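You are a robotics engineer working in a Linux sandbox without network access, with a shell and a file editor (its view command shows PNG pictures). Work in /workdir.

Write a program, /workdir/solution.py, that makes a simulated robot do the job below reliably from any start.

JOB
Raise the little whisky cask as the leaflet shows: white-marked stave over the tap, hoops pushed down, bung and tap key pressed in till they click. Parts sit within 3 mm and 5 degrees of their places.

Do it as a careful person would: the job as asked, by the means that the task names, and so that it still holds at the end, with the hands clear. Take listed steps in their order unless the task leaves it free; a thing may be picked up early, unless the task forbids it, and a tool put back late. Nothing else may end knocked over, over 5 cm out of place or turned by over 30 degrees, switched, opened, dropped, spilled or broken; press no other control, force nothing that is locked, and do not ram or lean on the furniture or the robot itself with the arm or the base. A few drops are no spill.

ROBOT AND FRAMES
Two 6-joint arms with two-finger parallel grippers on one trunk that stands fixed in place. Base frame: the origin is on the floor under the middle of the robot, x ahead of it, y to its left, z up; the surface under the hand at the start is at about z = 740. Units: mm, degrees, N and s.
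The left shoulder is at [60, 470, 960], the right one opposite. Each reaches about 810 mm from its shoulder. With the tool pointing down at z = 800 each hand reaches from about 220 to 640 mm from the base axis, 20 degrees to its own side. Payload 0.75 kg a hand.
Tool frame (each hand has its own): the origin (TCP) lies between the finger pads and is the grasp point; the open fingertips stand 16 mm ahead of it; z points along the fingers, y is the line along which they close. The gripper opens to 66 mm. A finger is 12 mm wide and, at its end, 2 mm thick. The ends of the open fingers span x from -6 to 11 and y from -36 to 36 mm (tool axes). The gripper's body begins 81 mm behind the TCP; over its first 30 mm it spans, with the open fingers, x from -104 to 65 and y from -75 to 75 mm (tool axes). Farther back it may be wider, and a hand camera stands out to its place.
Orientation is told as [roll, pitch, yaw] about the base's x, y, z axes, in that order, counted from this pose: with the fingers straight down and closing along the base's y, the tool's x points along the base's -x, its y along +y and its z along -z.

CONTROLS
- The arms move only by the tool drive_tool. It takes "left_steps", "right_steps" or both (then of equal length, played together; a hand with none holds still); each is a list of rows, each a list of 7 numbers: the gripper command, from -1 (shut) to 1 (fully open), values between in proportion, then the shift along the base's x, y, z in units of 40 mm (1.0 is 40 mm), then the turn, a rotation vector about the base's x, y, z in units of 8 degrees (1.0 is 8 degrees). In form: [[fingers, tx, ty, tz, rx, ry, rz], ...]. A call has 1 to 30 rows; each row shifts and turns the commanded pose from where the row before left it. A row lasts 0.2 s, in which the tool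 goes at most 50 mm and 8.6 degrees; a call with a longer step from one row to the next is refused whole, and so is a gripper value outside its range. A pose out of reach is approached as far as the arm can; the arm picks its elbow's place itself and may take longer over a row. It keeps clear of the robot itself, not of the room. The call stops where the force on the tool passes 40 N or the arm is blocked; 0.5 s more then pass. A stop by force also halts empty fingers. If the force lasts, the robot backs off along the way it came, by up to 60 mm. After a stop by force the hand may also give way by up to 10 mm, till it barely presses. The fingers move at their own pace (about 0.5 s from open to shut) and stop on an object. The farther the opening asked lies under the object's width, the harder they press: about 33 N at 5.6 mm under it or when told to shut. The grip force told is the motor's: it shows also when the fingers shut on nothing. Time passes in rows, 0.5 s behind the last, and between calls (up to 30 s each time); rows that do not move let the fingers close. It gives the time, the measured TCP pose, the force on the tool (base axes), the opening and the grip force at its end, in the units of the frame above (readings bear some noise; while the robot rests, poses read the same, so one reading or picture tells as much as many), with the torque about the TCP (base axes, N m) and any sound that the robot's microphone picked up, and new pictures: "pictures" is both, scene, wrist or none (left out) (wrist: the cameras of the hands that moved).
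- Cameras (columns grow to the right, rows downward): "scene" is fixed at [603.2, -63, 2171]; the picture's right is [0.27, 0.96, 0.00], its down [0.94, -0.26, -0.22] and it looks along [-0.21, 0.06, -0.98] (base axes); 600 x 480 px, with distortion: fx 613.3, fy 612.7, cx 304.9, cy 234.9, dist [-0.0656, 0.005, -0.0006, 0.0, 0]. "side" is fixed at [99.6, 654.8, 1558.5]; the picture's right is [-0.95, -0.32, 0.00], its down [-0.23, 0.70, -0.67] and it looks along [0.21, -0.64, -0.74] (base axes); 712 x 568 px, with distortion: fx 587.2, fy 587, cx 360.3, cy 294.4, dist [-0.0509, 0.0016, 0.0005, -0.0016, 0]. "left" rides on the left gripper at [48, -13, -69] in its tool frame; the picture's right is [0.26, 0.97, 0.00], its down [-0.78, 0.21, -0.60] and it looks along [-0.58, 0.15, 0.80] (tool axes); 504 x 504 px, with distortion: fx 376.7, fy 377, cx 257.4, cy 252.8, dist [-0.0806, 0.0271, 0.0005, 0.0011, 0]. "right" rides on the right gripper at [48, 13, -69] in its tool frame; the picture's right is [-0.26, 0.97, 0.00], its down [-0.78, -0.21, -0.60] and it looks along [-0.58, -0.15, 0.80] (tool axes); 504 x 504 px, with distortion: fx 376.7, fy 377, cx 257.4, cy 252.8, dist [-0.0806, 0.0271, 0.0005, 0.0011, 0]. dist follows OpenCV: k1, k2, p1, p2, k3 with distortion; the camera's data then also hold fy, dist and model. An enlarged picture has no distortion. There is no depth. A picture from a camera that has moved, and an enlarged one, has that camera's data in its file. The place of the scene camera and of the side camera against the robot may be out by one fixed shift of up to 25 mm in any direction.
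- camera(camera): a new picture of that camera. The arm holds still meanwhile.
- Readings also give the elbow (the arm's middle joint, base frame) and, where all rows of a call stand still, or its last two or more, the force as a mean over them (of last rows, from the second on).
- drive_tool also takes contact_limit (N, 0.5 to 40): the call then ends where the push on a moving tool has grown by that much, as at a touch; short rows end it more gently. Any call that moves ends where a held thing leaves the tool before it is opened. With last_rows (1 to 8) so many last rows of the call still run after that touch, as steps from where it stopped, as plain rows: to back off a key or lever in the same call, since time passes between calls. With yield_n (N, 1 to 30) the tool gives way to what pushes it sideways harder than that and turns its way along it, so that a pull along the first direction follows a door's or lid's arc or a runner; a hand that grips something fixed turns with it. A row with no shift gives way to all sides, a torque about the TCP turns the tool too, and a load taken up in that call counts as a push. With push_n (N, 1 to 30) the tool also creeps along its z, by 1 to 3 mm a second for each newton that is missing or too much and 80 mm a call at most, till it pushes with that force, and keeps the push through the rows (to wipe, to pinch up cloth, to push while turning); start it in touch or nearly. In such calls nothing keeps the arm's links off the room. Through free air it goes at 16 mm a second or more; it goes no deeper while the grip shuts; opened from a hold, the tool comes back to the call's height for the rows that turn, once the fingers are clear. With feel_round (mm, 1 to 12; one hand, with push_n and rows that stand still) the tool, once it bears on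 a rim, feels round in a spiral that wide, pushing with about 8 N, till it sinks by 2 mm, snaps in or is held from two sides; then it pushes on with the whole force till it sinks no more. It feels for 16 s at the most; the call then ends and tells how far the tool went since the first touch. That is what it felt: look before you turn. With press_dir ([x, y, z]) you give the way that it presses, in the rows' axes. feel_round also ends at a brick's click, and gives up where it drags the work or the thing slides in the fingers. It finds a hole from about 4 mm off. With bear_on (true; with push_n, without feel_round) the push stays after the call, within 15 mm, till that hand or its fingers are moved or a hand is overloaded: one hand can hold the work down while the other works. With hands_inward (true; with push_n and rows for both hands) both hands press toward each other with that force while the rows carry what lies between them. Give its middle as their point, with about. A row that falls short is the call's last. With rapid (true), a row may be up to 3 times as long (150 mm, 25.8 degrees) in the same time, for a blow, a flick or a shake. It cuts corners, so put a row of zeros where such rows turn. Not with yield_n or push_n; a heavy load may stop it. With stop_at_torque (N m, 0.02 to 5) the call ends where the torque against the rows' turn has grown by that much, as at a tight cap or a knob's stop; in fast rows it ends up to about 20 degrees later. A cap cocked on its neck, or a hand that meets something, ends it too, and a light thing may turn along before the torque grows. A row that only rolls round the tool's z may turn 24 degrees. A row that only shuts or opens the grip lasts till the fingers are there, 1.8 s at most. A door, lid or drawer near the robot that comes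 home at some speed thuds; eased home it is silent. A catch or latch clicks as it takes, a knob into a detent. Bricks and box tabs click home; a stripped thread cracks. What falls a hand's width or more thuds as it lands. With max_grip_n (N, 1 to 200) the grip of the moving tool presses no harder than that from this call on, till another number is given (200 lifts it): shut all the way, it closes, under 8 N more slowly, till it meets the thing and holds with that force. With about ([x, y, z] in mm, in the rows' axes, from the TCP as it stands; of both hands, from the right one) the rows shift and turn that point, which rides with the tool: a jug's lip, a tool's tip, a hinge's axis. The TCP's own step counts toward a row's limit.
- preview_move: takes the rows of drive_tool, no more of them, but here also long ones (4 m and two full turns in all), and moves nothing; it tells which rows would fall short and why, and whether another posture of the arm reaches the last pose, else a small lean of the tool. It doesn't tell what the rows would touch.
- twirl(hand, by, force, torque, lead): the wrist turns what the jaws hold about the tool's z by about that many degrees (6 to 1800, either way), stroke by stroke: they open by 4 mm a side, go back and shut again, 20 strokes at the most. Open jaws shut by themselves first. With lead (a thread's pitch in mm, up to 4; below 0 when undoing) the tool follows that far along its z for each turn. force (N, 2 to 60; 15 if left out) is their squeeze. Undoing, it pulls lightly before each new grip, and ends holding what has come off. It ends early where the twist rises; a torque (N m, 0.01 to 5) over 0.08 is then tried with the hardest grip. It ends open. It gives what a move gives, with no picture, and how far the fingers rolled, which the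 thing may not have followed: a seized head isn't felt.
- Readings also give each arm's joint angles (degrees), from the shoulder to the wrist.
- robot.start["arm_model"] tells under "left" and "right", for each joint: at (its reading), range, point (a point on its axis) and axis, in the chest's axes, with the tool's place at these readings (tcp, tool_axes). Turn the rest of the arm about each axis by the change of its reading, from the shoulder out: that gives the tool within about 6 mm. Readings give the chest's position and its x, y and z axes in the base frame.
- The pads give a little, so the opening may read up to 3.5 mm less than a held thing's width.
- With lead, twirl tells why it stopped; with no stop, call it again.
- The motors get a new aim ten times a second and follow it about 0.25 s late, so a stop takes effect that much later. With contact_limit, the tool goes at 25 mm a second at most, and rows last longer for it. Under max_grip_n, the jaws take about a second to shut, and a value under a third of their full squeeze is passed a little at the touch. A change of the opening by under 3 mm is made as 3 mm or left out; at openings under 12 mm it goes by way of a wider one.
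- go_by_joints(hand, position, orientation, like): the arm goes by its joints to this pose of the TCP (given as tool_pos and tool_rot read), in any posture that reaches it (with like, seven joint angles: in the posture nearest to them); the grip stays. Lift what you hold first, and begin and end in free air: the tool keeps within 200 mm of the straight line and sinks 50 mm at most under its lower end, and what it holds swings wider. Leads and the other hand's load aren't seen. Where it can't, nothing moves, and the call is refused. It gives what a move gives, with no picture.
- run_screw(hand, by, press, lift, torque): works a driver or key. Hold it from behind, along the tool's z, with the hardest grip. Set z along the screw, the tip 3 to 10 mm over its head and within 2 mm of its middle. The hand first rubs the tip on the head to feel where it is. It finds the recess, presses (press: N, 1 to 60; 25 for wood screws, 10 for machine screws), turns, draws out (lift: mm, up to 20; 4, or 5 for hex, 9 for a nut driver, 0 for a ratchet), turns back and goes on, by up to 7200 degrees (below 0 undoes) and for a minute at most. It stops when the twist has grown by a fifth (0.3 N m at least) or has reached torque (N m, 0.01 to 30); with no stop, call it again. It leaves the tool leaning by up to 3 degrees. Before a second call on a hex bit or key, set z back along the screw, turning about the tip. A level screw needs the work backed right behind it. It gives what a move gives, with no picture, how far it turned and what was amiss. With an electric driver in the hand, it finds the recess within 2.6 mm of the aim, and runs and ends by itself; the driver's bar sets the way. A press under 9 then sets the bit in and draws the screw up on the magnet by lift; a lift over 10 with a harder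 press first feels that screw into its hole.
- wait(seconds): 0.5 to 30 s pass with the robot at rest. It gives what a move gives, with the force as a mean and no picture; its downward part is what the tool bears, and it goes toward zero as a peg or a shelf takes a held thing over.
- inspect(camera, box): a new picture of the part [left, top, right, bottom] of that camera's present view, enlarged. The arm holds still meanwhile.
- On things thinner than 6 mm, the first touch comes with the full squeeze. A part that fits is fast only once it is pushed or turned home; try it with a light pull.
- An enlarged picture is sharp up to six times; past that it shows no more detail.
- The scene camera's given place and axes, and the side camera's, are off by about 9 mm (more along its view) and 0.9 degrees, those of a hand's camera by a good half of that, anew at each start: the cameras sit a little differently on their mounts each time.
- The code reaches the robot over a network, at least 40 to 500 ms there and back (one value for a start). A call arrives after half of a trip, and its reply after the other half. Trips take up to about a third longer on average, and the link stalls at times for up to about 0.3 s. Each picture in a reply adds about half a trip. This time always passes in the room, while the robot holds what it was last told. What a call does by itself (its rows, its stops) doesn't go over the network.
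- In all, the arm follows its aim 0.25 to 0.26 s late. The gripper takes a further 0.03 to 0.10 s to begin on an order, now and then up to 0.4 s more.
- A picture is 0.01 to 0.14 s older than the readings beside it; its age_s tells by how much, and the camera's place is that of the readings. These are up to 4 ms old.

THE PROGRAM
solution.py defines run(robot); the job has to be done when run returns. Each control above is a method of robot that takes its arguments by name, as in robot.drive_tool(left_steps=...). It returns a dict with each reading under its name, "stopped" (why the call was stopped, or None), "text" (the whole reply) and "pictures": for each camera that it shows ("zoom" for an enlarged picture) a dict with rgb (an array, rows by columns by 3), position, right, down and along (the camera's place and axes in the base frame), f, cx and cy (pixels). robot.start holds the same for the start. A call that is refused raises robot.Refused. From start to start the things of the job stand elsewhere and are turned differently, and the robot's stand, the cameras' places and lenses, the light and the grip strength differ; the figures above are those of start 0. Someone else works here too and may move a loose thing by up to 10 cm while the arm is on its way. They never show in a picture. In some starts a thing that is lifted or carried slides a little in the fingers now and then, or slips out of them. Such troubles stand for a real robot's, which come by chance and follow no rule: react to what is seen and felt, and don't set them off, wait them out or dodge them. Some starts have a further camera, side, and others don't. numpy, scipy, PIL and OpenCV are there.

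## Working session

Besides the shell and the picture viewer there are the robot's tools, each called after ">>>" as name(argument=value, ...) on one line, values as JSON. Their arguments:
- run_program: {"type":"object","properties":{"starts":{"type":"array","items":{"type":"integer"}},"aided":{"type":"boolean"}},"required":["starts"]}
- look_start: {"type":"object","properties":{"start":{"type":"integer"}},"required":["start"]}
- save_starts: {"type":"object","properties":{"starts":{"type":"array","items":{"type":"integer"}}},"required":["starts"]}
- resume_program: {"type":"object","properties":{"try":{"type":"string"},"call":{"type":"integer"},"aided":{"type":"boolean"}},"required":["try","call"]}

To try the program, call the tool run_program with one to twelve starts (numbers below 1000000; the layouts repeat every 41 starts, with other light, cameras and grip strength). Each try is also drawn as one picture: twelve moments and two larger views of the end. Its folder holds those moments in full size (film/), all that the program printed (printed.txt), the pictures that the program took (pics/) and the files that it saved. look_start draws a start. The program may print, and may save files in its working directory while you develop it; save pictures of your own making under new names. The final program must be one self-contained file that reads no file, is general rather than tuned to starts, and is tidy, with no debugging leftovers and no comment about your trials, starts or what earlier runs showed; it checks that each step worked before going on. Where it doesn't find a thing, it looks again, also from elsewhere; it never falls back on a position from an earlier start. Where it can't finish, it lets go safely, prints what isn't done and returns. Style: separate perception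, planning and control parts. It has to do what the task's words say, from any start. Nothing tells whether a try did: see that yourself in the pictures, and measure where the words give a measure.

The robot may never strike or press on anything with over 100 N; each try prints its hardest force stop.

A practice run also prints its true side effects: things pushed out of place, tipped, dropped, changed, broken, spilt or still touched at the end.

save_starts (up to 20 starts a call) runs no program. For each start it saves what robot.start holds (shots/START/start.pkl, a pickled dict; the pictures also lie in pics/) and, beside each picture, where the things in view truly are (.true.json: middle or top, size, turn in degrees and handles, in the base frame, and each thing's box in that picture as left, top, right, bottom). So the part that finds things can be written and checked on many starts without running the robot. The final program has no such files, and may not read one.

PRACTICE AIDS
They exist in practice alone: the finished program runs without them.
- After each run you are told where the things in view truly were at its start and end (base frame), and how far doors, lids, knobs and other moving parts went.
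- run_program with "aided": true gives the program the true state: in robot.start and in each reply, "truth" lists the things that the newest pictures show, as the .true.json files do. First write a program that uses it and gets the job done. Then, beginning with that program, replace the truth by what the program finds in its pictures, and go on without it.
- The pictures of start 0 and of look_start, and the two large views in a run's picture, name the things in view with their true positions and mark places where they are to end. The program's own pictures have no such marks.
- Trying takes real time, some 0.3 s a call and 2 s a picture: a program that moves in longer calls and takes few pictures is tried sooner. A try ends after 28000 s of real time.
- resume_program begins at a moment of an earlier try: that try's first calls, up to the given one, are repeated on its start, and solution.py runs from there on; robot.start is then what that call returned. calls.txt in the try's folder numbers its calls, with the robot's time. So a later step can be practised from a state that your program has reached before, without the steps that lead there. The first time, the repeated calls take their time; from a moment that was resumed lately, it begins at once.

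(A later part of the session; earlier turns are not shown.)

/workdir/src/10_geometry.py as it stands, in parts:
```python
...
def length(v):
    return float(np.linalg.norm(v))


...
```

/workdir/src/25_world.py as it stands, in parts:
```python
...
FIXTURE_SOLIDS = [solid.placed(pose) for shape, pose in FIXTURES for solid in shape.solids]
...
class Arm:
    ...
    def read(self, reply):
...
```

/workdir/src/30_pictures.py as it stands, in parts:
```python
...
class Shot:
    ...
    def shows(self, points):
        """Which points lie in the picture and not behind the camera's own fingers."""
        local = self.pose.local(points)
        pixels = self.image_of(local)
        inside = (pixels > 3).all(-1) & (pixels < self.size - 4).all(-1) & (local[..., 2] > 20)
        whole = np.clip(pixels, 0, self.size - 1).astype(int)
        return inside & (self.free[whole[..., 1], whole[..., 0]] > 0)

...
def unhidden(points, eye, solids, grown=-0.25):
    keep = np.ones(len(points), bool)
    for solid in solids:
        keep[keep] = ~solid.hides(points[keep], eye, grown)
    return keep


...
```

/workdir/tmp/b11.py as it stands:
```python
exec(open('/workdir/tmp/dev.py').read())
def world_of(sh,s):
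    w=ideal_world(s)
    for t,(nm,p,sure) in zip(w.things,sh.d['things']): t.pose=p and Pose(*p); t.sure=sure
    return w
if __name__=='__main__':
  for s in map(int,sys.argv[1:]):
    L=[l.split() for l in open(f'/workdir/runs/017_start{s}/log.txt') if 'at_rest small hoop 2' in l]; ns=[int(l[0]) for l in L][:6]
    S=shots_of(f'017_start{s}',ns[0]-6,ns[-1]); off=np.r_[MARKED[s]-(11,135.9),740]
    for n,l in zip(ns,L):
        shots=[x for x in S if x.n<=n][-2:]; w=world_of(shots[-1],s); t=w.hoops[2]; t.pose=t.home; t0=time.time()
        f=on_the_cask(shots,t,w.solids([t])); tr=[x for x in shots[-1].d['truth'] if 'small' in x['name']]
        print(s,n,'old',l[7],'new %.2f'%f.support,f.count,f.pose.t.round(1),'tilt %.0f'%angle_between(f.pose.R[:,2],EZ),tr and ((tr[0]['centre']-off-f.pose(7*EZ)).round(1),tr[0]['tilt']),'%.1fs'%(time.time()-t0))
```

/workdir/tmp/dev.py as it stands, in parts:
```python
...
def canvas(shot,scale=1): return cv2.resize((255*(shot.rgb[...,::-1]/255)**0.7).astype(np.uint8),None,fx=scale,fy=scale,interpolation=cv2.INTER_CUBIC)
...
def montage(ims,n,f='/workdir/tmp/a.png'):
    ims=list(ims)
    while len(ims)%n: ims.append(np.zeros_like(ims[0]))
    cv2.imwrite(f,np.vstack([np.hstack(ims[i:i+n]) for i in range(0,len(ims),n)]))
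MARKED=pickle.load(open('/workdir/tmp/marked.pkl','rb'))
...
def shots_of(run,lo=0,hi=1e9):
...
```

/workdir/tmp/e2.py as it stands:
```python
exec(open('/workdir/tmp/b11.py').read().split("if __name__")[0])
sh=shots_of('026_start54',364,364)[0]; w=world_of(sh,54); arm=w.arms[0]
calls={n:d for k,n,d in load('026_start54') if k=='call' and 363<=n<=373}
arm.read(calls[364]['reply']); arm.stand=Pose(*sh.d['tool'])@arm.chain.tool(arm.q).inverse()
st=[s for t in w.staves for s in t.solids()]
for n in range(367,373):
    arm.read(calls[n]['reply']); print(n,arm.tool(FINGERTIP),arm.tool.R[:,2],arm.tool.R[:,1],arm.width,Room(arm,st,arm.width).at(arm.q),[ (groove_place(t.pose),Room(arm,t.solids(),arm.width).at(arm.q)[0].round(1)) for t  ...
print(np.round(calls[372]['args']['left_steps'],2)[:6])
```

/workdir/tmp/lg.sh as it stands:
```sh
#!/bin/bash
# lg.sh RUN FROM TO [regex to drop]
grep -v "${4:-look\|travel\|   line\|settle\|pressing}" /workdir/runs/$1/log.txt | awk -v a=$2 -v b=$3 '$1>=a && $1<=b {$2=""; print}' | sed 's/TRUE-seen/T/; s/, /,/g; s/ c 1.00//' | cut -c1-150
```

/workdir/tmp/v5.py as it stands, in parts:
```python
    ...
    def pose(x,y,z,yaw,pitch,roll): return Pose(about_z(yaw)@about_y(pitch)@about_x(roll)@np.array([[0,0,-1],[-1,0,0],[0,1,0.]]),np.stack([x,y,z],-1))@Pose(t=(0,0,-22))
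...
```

```bash
cd /workdir && sed -i "s/arm.read(calls\[364\]/arm.read(calls[363]/" tmp/e2.py; timeout 200 python3 tmp/e2.py
```

```text
367 [ 91.14  -1.94 224.86] [ 0.57  0.02 -0.82] [-0.82 -0.02 -0.57] 0.0 [25.93] []
368 [ 91.05  -2.   204.6 ] [ 0.58  0.03 -0.82] [-0.82 -0.01 -0.58] 0.0 [14.05] []
369 [ 66.47  -4.85 202.22] [ 0.58  0.02 -0.82] [-0.82 -0.01 -0.58] 0.0 [4.56] [(5, np.float64(4.6)), (6, np.float64(4.6))]
370 [ 91.34  -1.08 224.85] [ 0.58  0.02 -0.82] [-0.82 -0.01 -0.58] 0.0 [25.91] []
371 [ 91.06  -1.16 225.  ] [ 0.58  0.02 -0.82] [-0.82 -0.01 -0.58] 66.0 [6.08] [(5, np.float64(6.4)), (6, np.float64(6.1))]
372 [ 60.58 278.87 151.74] [-0.12 -0.02 -0.99] [ 0.01  1.   -0.02] 66.0 [5.46] [(None, np.float64(5.5))]
[[ 1.    0.02  0.2   0.14  0.13  0.08 -0.14]
 [ 1.    0.1   0.35 -0.11  0.39  0.24 -0.34]
 [ 1.    0.13  0.53 -0.16  0.56  0.39 -0.55]
 [ 1.    0.1   0.53 -0.15  0.51  0.41 -0.58]
 [ 1.    0.08  0.52 -0.14  0.45  0.43 -0.61]
 [ 1.    0.05  0.51 -0.13  0.39  0.45 -0.64]]
```

```bash
cd /workdir
grep -h "MISHAP\|thud" runs/02[2-6]_start*/log.txt -H | sed 's/runs.//; s/.log.txt//' | cut -c1-120 | head -70; cat src/55_routes.py
```

```text
022_start23: 222  520.7 MISHAP the stave was not found
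022_start23: 301  745.2 MISHAP the stave was not found
022_start23: 377  947.3 MISHAP the stave was not found
022_start24: 777 1365.3 MISHAP a pose is out of reach
022_start24: 780 1369.7 MISHAP a pose is out of reach
022_start24: 783 1373.8 MISHAP a pose is out of reach
022_start26: 383  827.3 TEXT heard: thud
022_start27: 364  829.5 TEXT heard: thud
022_start28: 417  828.2 TEXT heard: thud
022_start28: 855 1659.3 MISHAP the tap key is no longer where it was
022_start30: 369  714.1 MISHAP the large hoop is not in the fingers
022_start30: 415  835.6 TEXT heard: thud
022_start31: 521 1119.3 TEXT heard: thud
022_start33: 374  725.3 TEXT heard: thud
022_start34: 607 1247.4 MISHAP stopped in row 28 (left hand): the held thing left the tool; the commanded pose is now th
022_start34: 692 1461.5 MISHAP the small hoop was not found
022_start34: 766 1664.3 MISHAP the small hoop was not found
022_start34: 839 1864.7 MISHAP the small hoop was not found
023_start15: 408  889.2 MISHAP the fingers do not get round the large hoop
023_start15: 702 1558.2 MISHAP the fingers do not get round the small hoop
023_start15: 724 1612.7 MISHAP the small hoop does not show in the fingers
023_start15: 741 1652.9 MISHAP the fingers do not get round the small hoop
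023_start15: 757 1687.3 MISHAP the small hoop is not in the fingers
023_start15: 768 1713.9 MISHAP the fingers do not get round the small hoop
023_start17: 365  691.8 MISHAP the large hoop is not in the fingers
023_start17: 405  790.4 MISHAP the large hoop does not show in the fingers
023_start17: 407  800.7 TEXT heard: thud
023_start17: 446  903.0 MISHAP left hand out of reach, approached as far as the arm can
023_start17: 562 1208.0 MISHAP the large hoop was not found
023_start17: 639 1416.9 MISHAP the large hoop was not found
023_start17: 810 1886.3 MISHAP the large hoop was not found
023_start23: 346  673.1 TEXT heard: thud
023_start23: 555 1086.3 MISHAP stopped in row 7 (left hand): the held thing left the tool; the commanded pose is now the
023_start23: 602 1181.0 MISHAP the fingers do not get round the small hoop
023_start23: 769 1545.7 MISHAP the tap key is not in the fingers
023_start23: 787 1576.9 MISHAP the tap key is not in the fingers
023_start23: 802 1605.4 MISHAP the tap key is not in the fingers
023_start23: 819 1636.7 MISHAP the tap key is not in the fingers
023_start23: 835 1665.9 MISHAP the tap key is not in the fingers
023_start23: 851 1696.5 MISHAP the tap key is not in the fingers
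023_start23: 895 1796.1 TEXT heard: thud, thud | stopped in row 6 (left hand): the held thing left the tool; the command
023_start23: 895 1796.1 MISHAP stopped in row 6 (left hand): the held thing left the tool; the commanded pose is now the
023_start23: 941 1926.6 MISHAP right hand out of reach, approached as far as the arm can
023_start23: 944 1934.8 MISHAP right hand out of reach, approached as far as the arm can
023_start23: 960 1965.4 MISHAP the tap key did not get to its place
023_start36: 328  689.6 MISHAP the large hoop is not in the fingers
023_start36: 369  793.2 TEXT heard: thud
023_start37: 770 1567.8 MISHAP the tap key is no longer where it was
023_start38: 371  769.3 TEXT heard: thud
023_start39: 419  784.6 TEXT heard: thud
023_start39: 719 1343.9 MISHAP stopped in row 8 (left hand): the held thing left the tool; the commanded pose is now the
023_start43: 706 1595.2 MISHAP stopped in row 7 (left hand): the held thing left the tool; the commanded pose is now the
023_start43: 801 1811.8 MISHAP stopped in row 1 (right hand): the force on the tool passed its limit at 40 N (the readin
024_start40: 557 1037.2 MISHAP stopped in row 7 (left hand): the held thing left the tool; the commanded pose is now the
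024_start44: 802 1560.5 MISHAP left hand out of reach, approached as far as the arm can
024_start44: 814 1580.2 MISHAP left hand out of reach, approached as far as the arm can
024_start44: 826 1600.7 MISHAP left hand out of reach, approached as far as the arm can
024_start45: 361  645.3 TEXT heard: thud
024_start46: 360  648.9 TEXT heard: thud
024_start48: 423  838.7 TEXT heard: thud
024_start48: 484  952.5 MISHAP stopped in row 6 (right hand): the held thing left the tool; the commanded pose is now th
024_start49: 759 1324.5 MISHAP stopped in row 7 (left hand): the held thing left the tool; the commanded pose is now the
024_start50: 374  723.3 TEXT heard: thud
024_start52: 750 1370.3 MISHAP the lid is no longer where it was
024_start52:1000 1850.8 MISHAP the tap key does not go home
024_start52:1131 2066.1 MISHAP the tap key does not go home
024_start52:1263 2282.5 MISHAP the tap key does not go home
024_start53: 361  650.4 TEXT heard: thud
024_start58: 757 1600.6 MISHAP the tap key is out of reach
024_start58: 809 1746.5 MISHAP the tap key is out of reach
# ======================================================================================
# Planning: grips, and routes from station to station
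# ======================================================================================

FINGER_FACE = np.vstack([np.linspace((8, 0, 16.4), (17.6, 0, -31), 100), np.linspace((-1.7, 0, 16.4), (-18.9, 0, -31), 100)])
HOOP_BITE = 10.0

# A rough grip catches a thing by its corners, which only does for moving it about on the table.
Grip = collections.namedtuple("Grip", "pose width opening cost rough", defaults=[False])


def pinches(edge, up, across, tilts, bite, width, opening, cost=0.0):
    """Grips that close along across over an edge.  The fingers lean by each tilt and reach bite below the edge."""
    along, grips = np.cross(across, up), []
    for tilt, side in itertools.product(tilts, (1, -1)):
        R = axes_from(turn(across * tilt) @ -up, side * across)
        heights, offsets = FINGER_FACE @ R.T @ up, FINGER_FACE @ R.T @ along
        touching = offsets[heights < heights.min() + bite]
        origin = edge - up * (heights.min() + bite) - along * (touching.min() + touching.max()) / 2
        grips.append(Grip(Pose(R, origin), width, opening, cost + 0.6 * (tilt / 60) ** 2))
    return grips


def fits_round(shape, grip):
    """Whether the open fingers of a grip keep clear of the shape."""
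    faces = grip.pose(np.vstack([FINGER_FACE + side * grip.opening / 2 * EY for side in (-1, 1)]))
    return min(solid.gap(faces).min() for solid in shape.solids) > 1.5


@functools.cache
def grips_for(shape):
    """The ways to hold a shape; a grip's pose is the tool's in the shape's frame."""
    if shape is STAVE:
        bites = (14, 20, 0), (10.5, 18, 0.4), (7.5, 16, 1.0)
        spots = [(0, span(65, 5))] + [(x, np.r_[-65:-34:5, 35:66:5]) for x in (-3.5, 3.5)]
        by_top = [pinches((x, 0, STAVE.LENGTH), EZ, EY, tilts, bite, STAVE.THICKNESS, opening, cost + abs(x) / 10)
                  for bite, opening, cost in bites for x, tilts in spots]
        by_edges = [pinches((0, 4.5 * side, 124), side * EY, EX, (-40, 0, 40), 7.5, 28, 42, 3) for side in (-1, 1)]
        return sum(by_top + by_edges, [])
    if shape is LID:
        return pinches(LID.TOP * EZ, EZ, EY, span(50, 10), 13.5, 2 * LID.COLLAR, 48)
    if shape is BUNG:
        head = (BUNG.SHANK + BUNG.BEVEL) / 2 * EZ
        spots = (BUNG.TOP * EZ, EZ, 13.5, 0), (head + BUNG.RADIUS * EX, EX, 20, 1)
        return [grip for (edge, up, bite, cost), (opening, more) in itertools.product(spots, ((44, 0), (35, 1)))
                for grip in pinches(edge, up, EY, span(50, 10), bite, 2 * BUNG.RADIUS, opening, cost + more)]
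    if shape is KEY:
        up = KEY.rests[0].R[2]
        lying = [pinches(KEY.middle + KEY.THICKNESS / 2 * EY, up, EX, (-40, -20, 0, 20, 30, 35, 38, 41, 44, 47, 49), 7.5,
                         KEY.WIDTH, opening, cost) for opening, cost in ((52, 0), (43, 1))]
        by_shank = pinches((0, 5, 7.5), up, EX, span(45, 15), 11, 10, 22, 2)
        by_ends = pinches((0, 0, KEY.TOP / 2), up, np.cross(EX, up), span(45, 15), 7, KEY.TOP, 48, 4)
        standing_up = pinches(KEY.TOP * EZ, EZ, EX, span(45, 5), 12, KEY.WIDTH, 52)
        spots = [((0, 5, 6), yaw, 11, 10, 33) for yaw in (-35, -18, 18, 35)]
        spots += [((16 * side, 3, 31), 90 - side * yaw, 7.5, 16, 35) for side in (-1, 1) for yaw in (0, 18, 35)]
        aslant = [grip._replace(rough=True) for spot, yaw, *sizes in spots
                  for grip in pinches(spot, up, turn(yaw * up) @ EX, span(60, 15), *sizes, 8) if fits_round(KEY, grip)]
        return sum(lying, []) + by_shank + by_ends + standing_up + aslant
    up, outward = turn(-LEAN * EY) @ EZ, turn(-LEAN * EY) @ EX
    return pinches((shape.top_radius, 0, shape.HEIGHT), up, outward, span(50, 10), HOOP_BITE, shape.WALL, 14)


def seated(grip, meant):
    """A grip once the pads have squared and centred the thing; along them it stays as it was."""
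    step = Pose().step_to(meant.inverse() @ grip)
    return meant @ Pose().moved(step * (1, 0, 1, 0, 1, 0))


class Station:
    """Where a thing can be let go: its poses on the way there, first in free air and then in touch."""

    def __init__(self, above, down):
        self.above, self.down, self.way, self.pose = above, down, above + down, down[-1]


def groove_station(place, pose=None):
    lift = 40 if place == 0 else 21
    down = [stave_seat(place, lift, -2, 3), stave_seat(place, 0, -2, 3), stave_seat(place)] if pose is None else [pose]
    return Station([stave_seat(place, lift, 13, 3), stave_seat(place, lift, 3, 3)], down)


def way_out(thing, solids):
    """The least level shift after which a thing on the table has nothing over it."""
    skin = thing.pose(thing.shape.skin)
    near = [solid for solid in solids if solid.gap(thing.centre) < 170]
    for reach in range(0, 73, 8):
        ways = np.array([reach * heading(angle) for angle in range(0, 360, 30)])
        points = skin + (ways[:, None] + np.outer((8, 30, 45, 60, 75), EZ))[:, :, None]
        room = np.min([solid.gap(points).min(-1) for solid in near] + [np.full(points.shape[:2], 20)], axis=0)
        room = np.minimum(room[:, 1:].min(1), room[:, 0] + (4 if reach else np.inf))
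        if room.max() > (6 if reach else 2):
            return ways[room.argmax()]
    return np.zeros(3)


def stations_at(shape, pose, aside=np.zeros(3)):
    """The stations for a thing that rests in this pose, one for each of its symmetries."""
    if shape is STAVE and groove_place(pose) is not None:
        return [groove_station(groove_place(pose), pose)]
    over_cask = shape in HOOPS and length(pose.t[:2]) < 60
    lift = max(52, CASK_TOP + 25 - pose.t[2]) if over_cask else 52
    heights = (lift, 8) if aside.any() else (lift,)
    return [Station([same.shifted(aside + height * EZ) for height in heights], [same]) for same in alike(shape, pose)]


def home_stations(thing):
    """The stations from which a thing gets to its home."""
    def station(pose):
        if thing.shape in HOOPS:
            pose = Pose(pose.R, (0, 0, CASK_TOP + 2 + HOOP_BITE - thing.shape.HEIGHT))
            return Station([pose.shifted(26 * EZ), pose.shifted(8 * EZ)], [pose])
        depth = {LID: LID.UNDERSIDE, BUNG: BUNG.SHANK, KEY: KEY.SHANK}[thing.shape]
        poses = [pose.shifted((depth + height) * EZ) for height in (20, 4, -7.5)]
        return Station(poses[:2], poses[2:])

    if thing.shape is STAVE:
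        return [groove_station(groove_place(thing.home))]
    return [station(pose) for pose in alike(thing.shape, thing.home)]


def varied(world, thing, station, misses):
    """A station's way after so many misses.  A stave keeps off its neighbours, and if need be shoulders them aside."""
    along, inward, _ = station.pose.R.T
    place = groove_place(station.pose) if thing.shape is STAVE else None
    if place is None:
        shift = 2 * heading(90 * misses) * (misses > 1)
        return Station(*([pose.shifted(shift) for pose in poses] for poses in (station.above, station.down)))
    neighbours = {groove_place(other.pose): other.pose for other in world.staves if other.pose and other is not thing}
    aside = np.mean([stave_seat(k).local(neighbours[k % 12].t)[0] if k % 12 in neighbours else 3 * (k - place)
                     for k in (place - 1, place + 1)])
    sway = np.array([0, 1, -1, 0] if misses else [0]) * (1.5 + 0.5 * misses) * (-1) ** misses
    touching = [station.down[0].shifted((aside + x) * along + min(misses, 1.5) * inward) for x in sway]
    return Station([pose.shifted(aside * along) for pose in station.above], touching + station.down[1:])


def standoff(tool):
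    """Where the empty hand waits, wide open, before it goes in to this pose."""
    back = tool.shifted(-22 * tool.R[..., 2])
    return back.shifted(np.maximum(tool.t[..., 2] + 30 - back.t[..., 2], 62 - back(FINGERTIP)[..., 2])[..., None] * EZ)


def strain(q):
    """A cost for postures near the joints' limits."""
    return (np.maximum(0, 1 - np.minimum(q - JOINT_LOW, JOINT_HIGH - q) / 25) ** 2).sum(-1)


@functools.cache
def grip_table(shape):
    poses, *numbers = zip(*grips_for(shape))
    return Pose.stack(poses), *np.array(numbers, float)


def grip_costs(arm, shape, station, solids):
    """What each grip costs this arm at a station: infinite if out of reach or without room."""
    poses, widths, openings, costs, roughs = grip_table(shape)
    tools = [pose @ poses for pose in station.way]
    waiting = standoff(tools[-1])
    halfway = Pose(waiting.R, (waiting.t + 2 * tools[-1].t) / 3)
    postures = arm.joints_for(Pose.stack([*tools, halfway, waiting]), 4)
    flatness = np.maximum(waiting.R[:, 2, 2] + np.cos(65 * RAD), 0)
    cramp = np.maximum(6 - arm.plate_gap(postures[-3]), 0) ** 2
    costs = np.nan_to_num(costs / 2 + 0.4 * strain(postures).max(0) + 12 * flatness + 0.06 * cramp, nan=np.inf)
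    costs[(roughs > 0) & (station.pose.t[2] > 30)] = np.inf
    for width, opening in set(zip(widths, openings)):
        least = np.where(np.isfinite(costs) & (widths == width) & (openings == opening), 8.0, np.nan)
        for stage, gap, less in ((-3, opening, 0), (-3, width, -0.5), (-2, opening, 0), (-1, 66, 3), (0, width, 2)):
            some = np.flatnonzero(least > 0.7)
            if len(some):
                least[some] = np.minimum(least[some], Room(arm, solids, gap).at(postures[stage, some], 8, tips_on_table=True) - less)
        costs += np.where(least <= 0.7, np.inf, 0.1 * np.fmax(4 - least, 0) ** 2)
    return costs


def distrust(arm, thing, station):
    """A cost for the grips at a station that are like those with which this arm has failed."""
    tools = station.pose @ grip_table(thing.shape)[0]
    return sum(np.exp(-(((tools.R - failed.R) / 0.6) ** 2).sum((1, 2)) - (((tools.t - failed.t) / 50) ** 2).sum(1))
               for culprit, failed in thing.failed_grips if culprit is arm)


Move = collections.namedtuple("Move", "arm grip start end")


def cheapest_route(arms, shape, starts, relays, goals, costs_at):
    """(cost, moves) from a start to a goal, by way of relays if need be.  Each of them is a list of stations."""
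    stops = [starts, *relays, goals]
    tables = [np.array([[costs_at(arm, station) for arm in arms] for station in stop]) for stop in stops]
    least = np.array([table.min(0).ravel() for table in tables])
    pairs = least[:, None] + least[None]
    total, previous = dijkstra(pairs.min(2) + 2, indices=0, return_predecessors=True)
    here, moves = len(stops) - 1, []
    while previous[here] >= 0:
        arm, grip = divmod(pairs[previous[here], here].argmin(), len(grips_for(shape)))
        start, end = (stops[k][tables[k][:, arm, grip].argmin()] for k in (previous[here], here))
        moves.insert(0, Move(arms[arm], grips_for(shape)[grip], start, end))
        here = previous[here]
    return total[-1], moves


def table_relays(world, thing):
    """Free spots on the table, handy for both arms, where a thing can be laid down to be taken anew."""
    rest = max(thing.shape.rests, key=lambda rest: rest.R[2] @ thing.pose.R[2])
    radius = max(np.linalg.norm(rest(thing.shape.skin)[:, :2], axis=1).max(), 42)
    spots = grid(np.arange(radius - 185, 232 - radius, 8), np.arange(radius - 350, 390 - radius, 8), [0])
    for solid in world.solids([thing]):
        spots = spots[solid.gap(spots + solid.centre * EZ) > radius + 8]
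    spots = spots[sorted(set(peaks(-cdist(spots, world.shoulders()).max(1), spots, 70, 7)))] if len(spots) else spots
    yaws = [0] if thing.shape.is_round(rest) else range(0, 360, 30)
    return [stations_at(thing.shape, standing(*spot, yaw) @ rest) for spot in spots for yaw in yaws]


def upright_relays(world, stave):
    """The free places in the groove and slots in the rack."""
    taken = np.array([other.pose.t for other in world.staves if other.pose is not None] + [stave_seat(0).t])
    stations = [groove_station(place) for place in range(12)]
    stations += [stations_at(STAVE, RACK_POSE @ RACK.slot(index))[0] for index in range(12) if stave.pose.R[2, 2] < 0.9]
    return [[station] for station in stations if cdist([station.pose.t], taken).min() > 18]


def route_home(world, thing, arms):
    """The moves that bring a thing from where it rests to its home."""
    solids = world.solids([thing]) + ([] if thing.on_table else [LOOSE_LAYER])
    starts = stations_at(thing.shape, thing.pose, way_out(thing, solids) if thing.on_table else np.zeros(3))
    goals = home_stations(thing)

    @functools.cache
    def costs_at(arm, station):
        return grip_costs(arm, thing.shape, station, solids) + distrust(arm, thing, station)

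    relays = upright_relays(world, thing) if thing.shape is STAVE else []
    cost, moves = cheapest_route(arms, thing.shape, starts, relays, goals, costs_at)
    if cost > 5 and thing.on_table:
        cost, moves = cheapest_route(arms, thing.shape, starts, relays + table_relays(world, thing), goals, costs_at)
    return moves


def pressing_move(world, thing):
    """The arm, the grip and the way round in which a thing that stands in its hole is best pressed home."""
    solids, options = world.solids([thing]) + [LOOSE_LAYER], []
    slants = 8 * (1 + grip_table(thing.shape)[0].R[:, 2, 2])
    for start, arm in itertools.product(stations_at(thing.shape, thing.pose), world.arms):
        home = max(alike(thing.shape, thing.home), key=lambda pose: pose.R[:, 0] @ start.pose.R[:, 0])
        end = Station([start.pose], [home])
        costs = np.maximum(*(grip_costs(arm, thing.shape, station, solids) for station in (start, end)))
        costs += slants + distrust(arm, thing, start)
        options.append((costs.min(), Move(arm, grips_for(thing.shape)[costs.argmin()], start, end)))
    cost, move = min(options, key=lambda option: option[0])
    return move if np.isfinite(cost) else None


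def stave_order(world, marked):
    """The (stave, place) pairs in an order in which the arms can reach them all.

    The ring is taken apart in thought, the handiest place first, and raised the other way round.
    """
    arms = world.arms
    slots = {stations_at(STAVE, stave.pose)[0]: stave for stave in world.staves if stave is not marked}
    at_slots = {(arm, station): grip_costs(arm, STAVE, station, world.solids([stave]))
                for station, stave in slots.items() for arm in arms}
    for costs in at_slots.values():
        costs += 0.007 * np.isfinite(costs).sum()
    grooves, filled, order = [groove_station(place) for place in range(12)], set(range(12)), []

    @functools.cache
    def at_groove(arm, place, neighbours):
        solids = world.solids() + [STAVE.solids[0].placed(stave_seat(other)) for other in neighbours]
        return grip_costs(arm, STAVE, grooves[place], solids)

    def costs_at(arm, station):
        if station in slots:
            return at_slots[arm, station]
        place = grooves.index(station)
        return at_groove(arm, place, frozenset(others & {(place + side) % 12 for side in (-1, 1)}))

    for _ in range(11):
        options = []
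        for place in filled - {0}:
            others = filled - {place}
            relays = [[grooves[free]] for free in range(12) if free not in filled]
            cost, moves = cheapest_route(arms, STAVE, list(slots), relays, [grooves[place]], costs_at)
            beside = sum((place + side) % 12 in others for side in (-1, 1))
            options.append((cost + 0.6 * (place < 6) + 0.3 * beside, place, moves))
        _, place, moves = min(options, key=lambda option: option[0])
        order.append((slots.pop(moves[0].start if moves else next(iter(slots))), place))
        filled.remove(place)
    return [(marked, 0)] + order[::-1]
```

```bash
cd /workdir && cat > tmp/e3.py <<'E'
exec(open('/workdir/tmp/b11.py').read().split("if __name__")[0])
ims=[]
for run,lo,hi,c in (('026_start54',465,556,(63,204-0,20)),('022_start23',140,230,(-90,0,30))):
    S=shots_of(run,lo,hi); s=int(run.split('start')[1]); off=np.r_[MARKED[s%41]-(11,135.9),740]; print(off)
    if s==54: c=np.array([563,204,764])-off
    S=[x for x in S if x.shows(np.array([c],float)).all() and unhidden(np.array([c],float),x.pose.t,FIXTURE_SOLIDS).all()]
    S=sorted(S,key=lambda x:length(x.pose.t-c))[:4]; print(c,[x.n for x in S]); ims+=[canvas(x) for x in S]
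montage(ims,4)
E
timeout 200 python3 tmp/e3.py
```

```text
[500.   95.1 740. ]
[ 63.  108.9  24. ] [469, 499, 487, 521]
[400.   94.1 740. ]
(-90, 0, 30) [175, 179, 228, 224]
```

View /workdir/tmp/a.png

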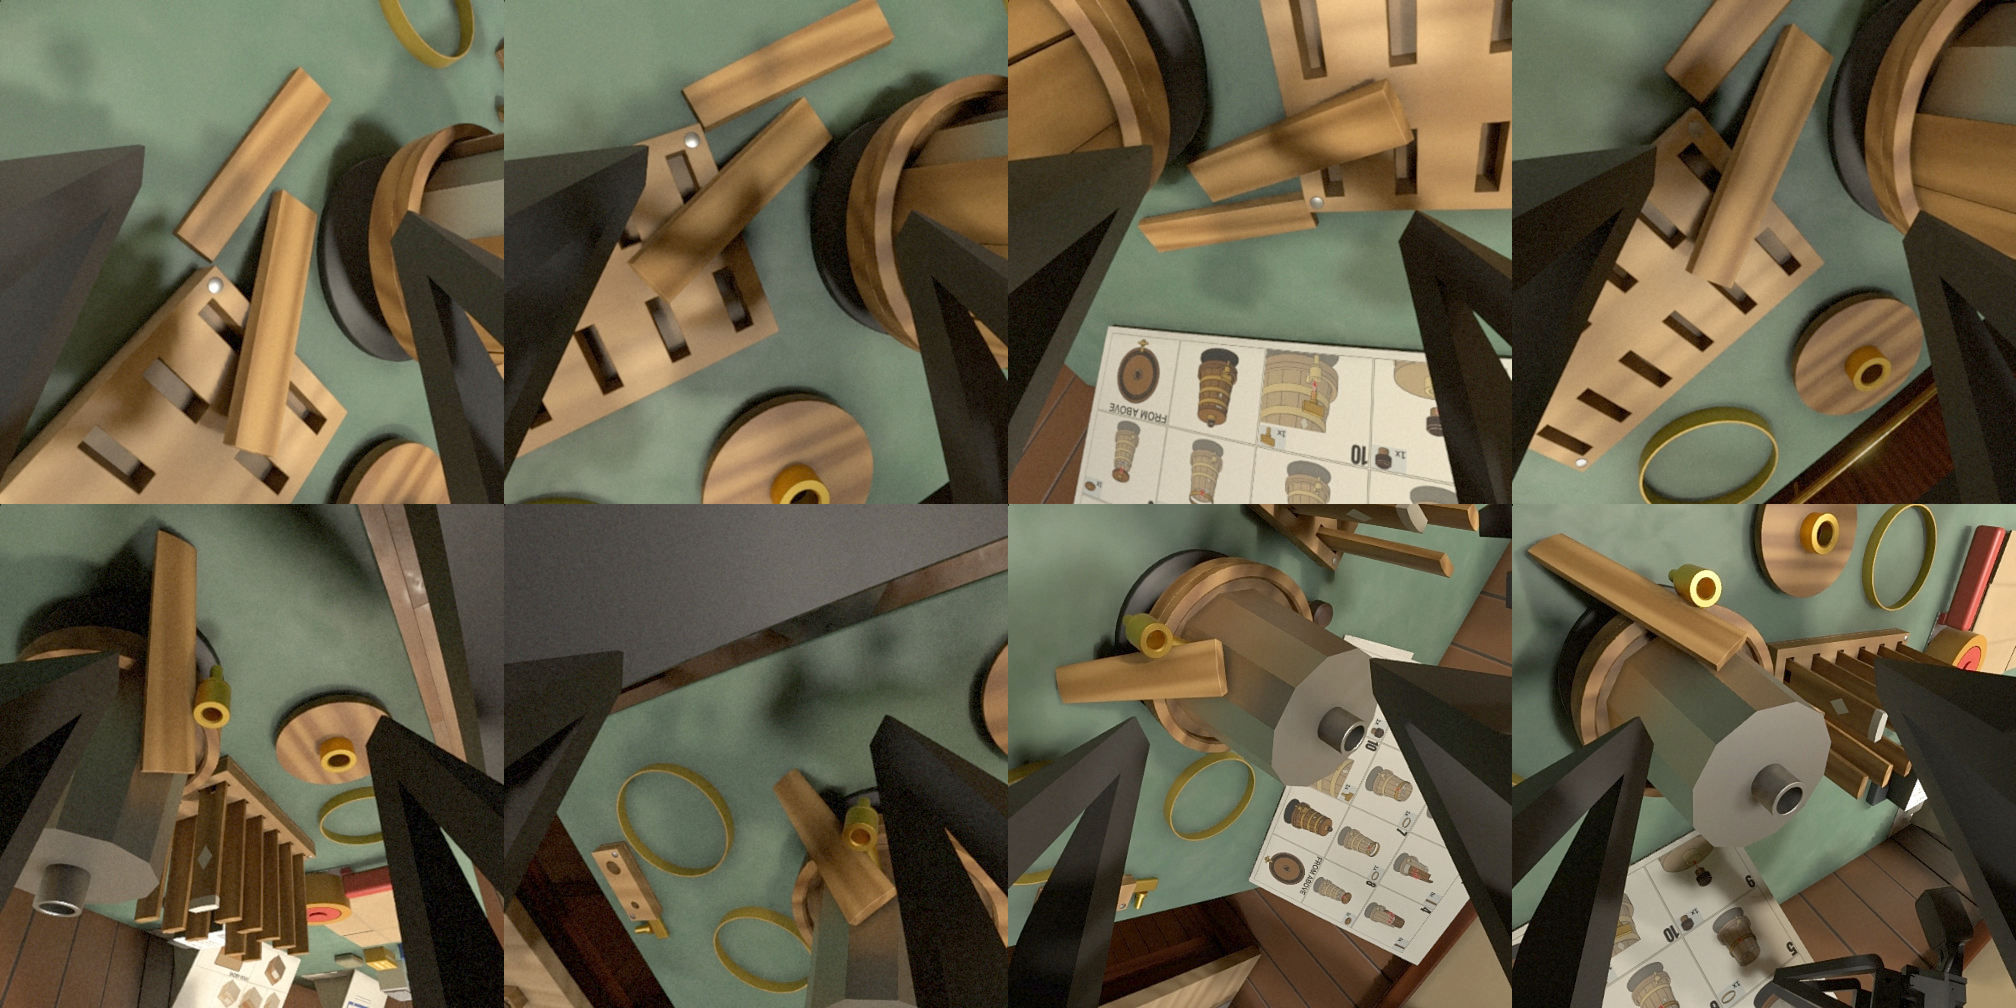

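```bash
cd /workdir && for f in $(grep -l "left the tool" runs/02[0-6]_start*/log.txt); do echo -n "$(echo $f | cut -d/ -f2) "; grep "TAKE\|MISHAP.*left the tool" $f | grep -B1 "left the tool" | grep TAKE | awk '{print $4,$5,$6}' | tr '\n' ';'; echo; done; tmp/lg.sh 026_start80 700 2000 | grep -i "bung\|key\|click\|snap" | cut -c1-120 | tail -32; sed -n 60,123p src/dev_trace.py | cut -c1-260
```

```text
020_start10 left lid grip;
021_start15 left small hoop;
021_start22 right large hoop;
021_start6 right large hoop;
022_start34 left small hoop;
023_start23 left small hoop;left tap key;
023_start39 left small hoop;
023_start43 left lid grip;
024_start40 left small hoop;
024_start48 right medium hoop;
024_start49 left lid grip;
026_start85 right tap key;
724  TAKE right bung grip 0 slant 50 [-123.4,-323.5,-0.1] yaw -48 tilt 0
727  at_rest bung 1 sup 0.95 n 74 c 0.90 [-123.0,-323.9,-0.3] yaw -48 tilt 0
751  at_rest bung 2 sup 0.86 n 142 home[0.0,-0.7,9.1,-0.0,-0.3,-0.0]
751  TAKE left bung grip 14 slant 20 home[-0.6,0.4,9.1,-0.2,0.2,-0.0]
754  at_rest bung 1 sup 0.92 n 73 home[-1.1,-0.1,9.0,-0.4,1.4,0.0]
764  TEXT heard: snap
765  pressed to [3.7,-0.3,237.3] r 3.7 click True
773  at_rest bung 2 sup 0.86 n 138 home[0.0,-0.2,0.1,-0.2,0.7,-0.0]
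775  TAKE right tap key grip 4 slant 0 [-116.7,-270.0,12.5] yaw -97 tilt 103
777  at_rest tap key 1 sup 0.81 n 88 c 0.97 [-117.0,-269.3,12.5] yaw -96 tilt 103
798  at_rest tap key 2 sup 0.75 n 170 c 0.99 [-128.1,-183.4,12.8] yaw -120 tilt 103
800  TAKE left tap key grip 13 slant 38 [-128.1,-183.4,12.8] yaw -120 tilt 103
802  at_rest tap key 1 sup 0.80 n 75 c 0.90 [-128.1,-183.6,12.8] yaw -120 tilt 103
821  at_rest tap key 2 sup 0.75 n 122 home[0.4,-0.0,8.2,-0.2,-0.2,0.0]
821  TAKE left tap key grip 84 slant 15 home[0.4,-0.0,8.2,-0.2,-0.2,0.0]
823  at_rest tap key 1 sup 0.84 n 56 home[0.1,-0.2,8.5,0.1,-0.2,-0.3]
834  pressed to [-88.1,-0.3,112.2] r 88.1 click False
843  at_rest tap key 2 sup 0.75 n 110 home[0.2,0.1,3.6,-0.1,-1.5,0.6]
843  TAKE left tap key grip 84 slant 15 home[0.2,0.1,3.6,-0.1,-1.5,0.6]
845  at_rest tap key 1 sup 0.85 n 55 home[0.7,0.2,5.8,-2.8,-2.9,1.2]
852  TEXT heard: snap
853  pressed to [-88.1,1.3,112.4] r 88.1 click True
861  at_rest tap key 2 sup 0.79 n 110 home[0.2,0.5,1.8,2.6,1.6,-0.3]
861  TAKE left tap key grip 82 slant 17 home[0.2,0.5,1.8,2.6,1.6,-0.3]
863  at_rest tap key 1 sup 0.86 n 57 home[0.3,-0.4,1.1,1.6,0.2,0.6]
873  pressed to [-86.5,1.7,108.6] r 86.6 click True
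881  at_rest tap key 2 sup 0.86 n 109 home[-0.0,0.6,1.4,2.1,3.3,-0.7]
881  TAKE left tap key grip 82 slant 18 home[-0.0,0.6,1.4,2.1,3.3,-0.7]
883  at_rest tap key 1 sup 0.84 n 57 home[0.3,0.1,2.9,-1.3,1.9,0.0]
890  pressed to [-86.9,0.2,111.4] r 86.9 click True
898  at_rest tap key 2 sup 0.78 n 107 home[0.2,0.6,1.0,2.6,0.0,0.4]
        things=[(t.name, P_(t.pose), t.sure) for t in self.world.things], held=[a.held and self.world.things.index(a.held) for a in self.world.arms], truth=TR.truth))
wrap_(Hand, 'shoot', after=_shot); wrap_(Hand, 'sight', after=_sight)
def _line(self, r, tool, *a, **k): note('   line', self.arm.hand, 'err', r1(tool.step_to(self.arm.tool)[:3]), 'F', self.reply[self.arm.hand + '_ft_force'], 'w', self.arm.width)
def _settle(self, r, tool, *a, **k): note('   settle', 'err', r1(tool.step_to(self.arm.tool)))
def _travel(self, r, P, *a, **k): note('   travel', self.arm.hand, 'err', r1(self.arm.tool_at(P).step_to(self.arm.tool)[:3]), 'q', np.round(self.arm.q).astype(int).tolist())
wrap_(Servo, 'line', after=_line); wrap_(Servo, 'settle', after=_settle); wrap_(Hand, 'move', after=_travel)
wrap_(Servo, 'shut', after=lambda s, r: note('  shut', s.arm.width))
wrap_(Servo, 'press', before=lambda s, f, p, *a: (PRESSING.append(s.arm.hand), note(' PRESS', r1(f), 'at', r1(s.arm.tool(p)), 'r', r1(length(s.arm.tool(p)[:2])), *map(r1, a))),
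      after=lambda s, r, f, p, *a: (PRESSING.clear(), note(' pressed to', r1(s.arm.tool(p)), 'r', r1(length(s.arm.tool(p)[:2])), 'click', s.world.clicked)))
wrap_(Hand, 'take', before=lambda s, t, g: note('TAKE', s.arm.hand, nm(t), 'grip', [x is g for x in grips_for(t.shape)].index(True), 'slant', round(angle_between((t.pose @ g.pose).R[:, 2], -EZ)), where(t, t.pose)))
wrap_(Hand, 'lower', after=lambda s, r, st, *a: note(' lowered', r, r1(st.pose.step_to(s.arm.held.pose))))
for _n in ('push_in', 'push_down'):
    wrap_(Hand, _n, before=lambda s, p, n=_n: note(n.upper(), p.kind, s.arm.hand, 'az', round(azimuth_of(p.outward)), 'slant', round(angle_between(p.tool.R[:, 2], -EZ)), 'r', r1(length(p.point[:2])), 'z', r1(p.point[2]), 'depth', r1(p.depth)))
wrap_(None, 'at_rest', after=lambda shots, s, t, o: note(' at_rest', nm(t), len(shots), sg(s), where(t, s.pose), truth_of(t, s.pose)))
wrap_(None, 'in_the_fingers', after=lambda shots, s, arm, o: note(' in_fingers', len(shots), sg(s), r1(Pose().step_to(arm.held.pose.inverse() @ s.pose)), truth_of(arm.held, s.pose)))
def _picked(self, r, shot, things):
    for t in things:
        if t.pose is not None: note('FOUND', nm(t), where(t, t.pose), truth_of(t, t.pose))
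wrap_(Lookout, 'pick_out', after=_picked)
wrap_(Lookout, 'search_table', before=lambda s, things, *a: note('SEARCH', [nm(t) for t in things]))
wrap_(None, 'find_leaflet', after=lambda s, p: note('LEAFLET', p and r1(p.t)))
wrap_(Mishap, '__init__', before=lambda s, *a: note('MISHAP', *a))
class Pk(pickle.Pickler):
    def persistent_id(s, o):
        if isinstance(o, Trace): return 'TR'
        if isinstance(o, dict) and 'text' in o: return 'None'
        if isinstance(o, type) and globals().get(o.__name__) is o and o.__module__ == Pose.__module__: return o.__name__
        if isinstance(o, Shape):
            for k, v in globals().items():
                if v is o: return k
                if isinstance(v, (list, tuple)) and k.isupper():
                    for i, x in enumerate(v):
                        if x is o: return f'{k}[{i}]'
class Upk(pickle.Unpickler):
    def persistent_load(s, k): return eval(k)
def ck_name(r): return 'ck_' + '_'.join(f'{x:.0f}' for x in r['left_tool_pos'] + r['right_tool_pos']) + '.pkl'
def checkpoint(job, label):
    with open(ck_name(TR.last), 'wb') as f: Pk(f).dump(job)
    note('CHECKPOINT', label)
def restore(start):
    here = np.array(start['left_tool_pos'] + start['right_tool_pos'])
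    best = min(glob.glob('/workdir/runs/*/ck_*_*.pkl'), key=lambda f: (round(length(np.array(os.path.basename(f)[3:-4].split('_'), float) - here) / 4), f))
    note('RESTORED', best)
    return Upk(open(best, 'rb')).load()
class Steps(list):
    def __delitem__(s, k):
        list.__delitem__(s, k)
        if s:
            hand = next(iter(JOB.hands.values())); hand.servo.call('wait', seconds=0.5); checkpoint(JOB, 'before ' + s[0][0])
def dev_work(job): job.work()
if os.path.exists('/workdir/src/dev_extra.py'): exec(open('/workdir/src/dev_extra.py').read())
def run(robot):
    global TR, JOB
    faulthandler.dump_traceback_later(LIMIT, exit=True, file=open('hang.txt', 'w'))
    TR = Trace(robot)
    try:
        if TR.t > 1: JOB = restore(TR.start)
        else:
            JOB = Cooper(TR); JOB.to_do = Steps(JOB.to_do)
            JOB.off = next((np.r_[np.array(t['centre'][:2]) - (11, 135.9), 740] for t in TR.start.get('truth', ()) if 'marked' in t['name']), None)
        dev_work(JOB)
    except BaseException: note(traceback.format_exc()); print(traceback.format_exc()[-400:])
    print('calls', TR.n, 'sim', TR.t, 'real', round(time.time() - TR.t0))
    faulthandler.cancel_dump_traceback_later()
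```

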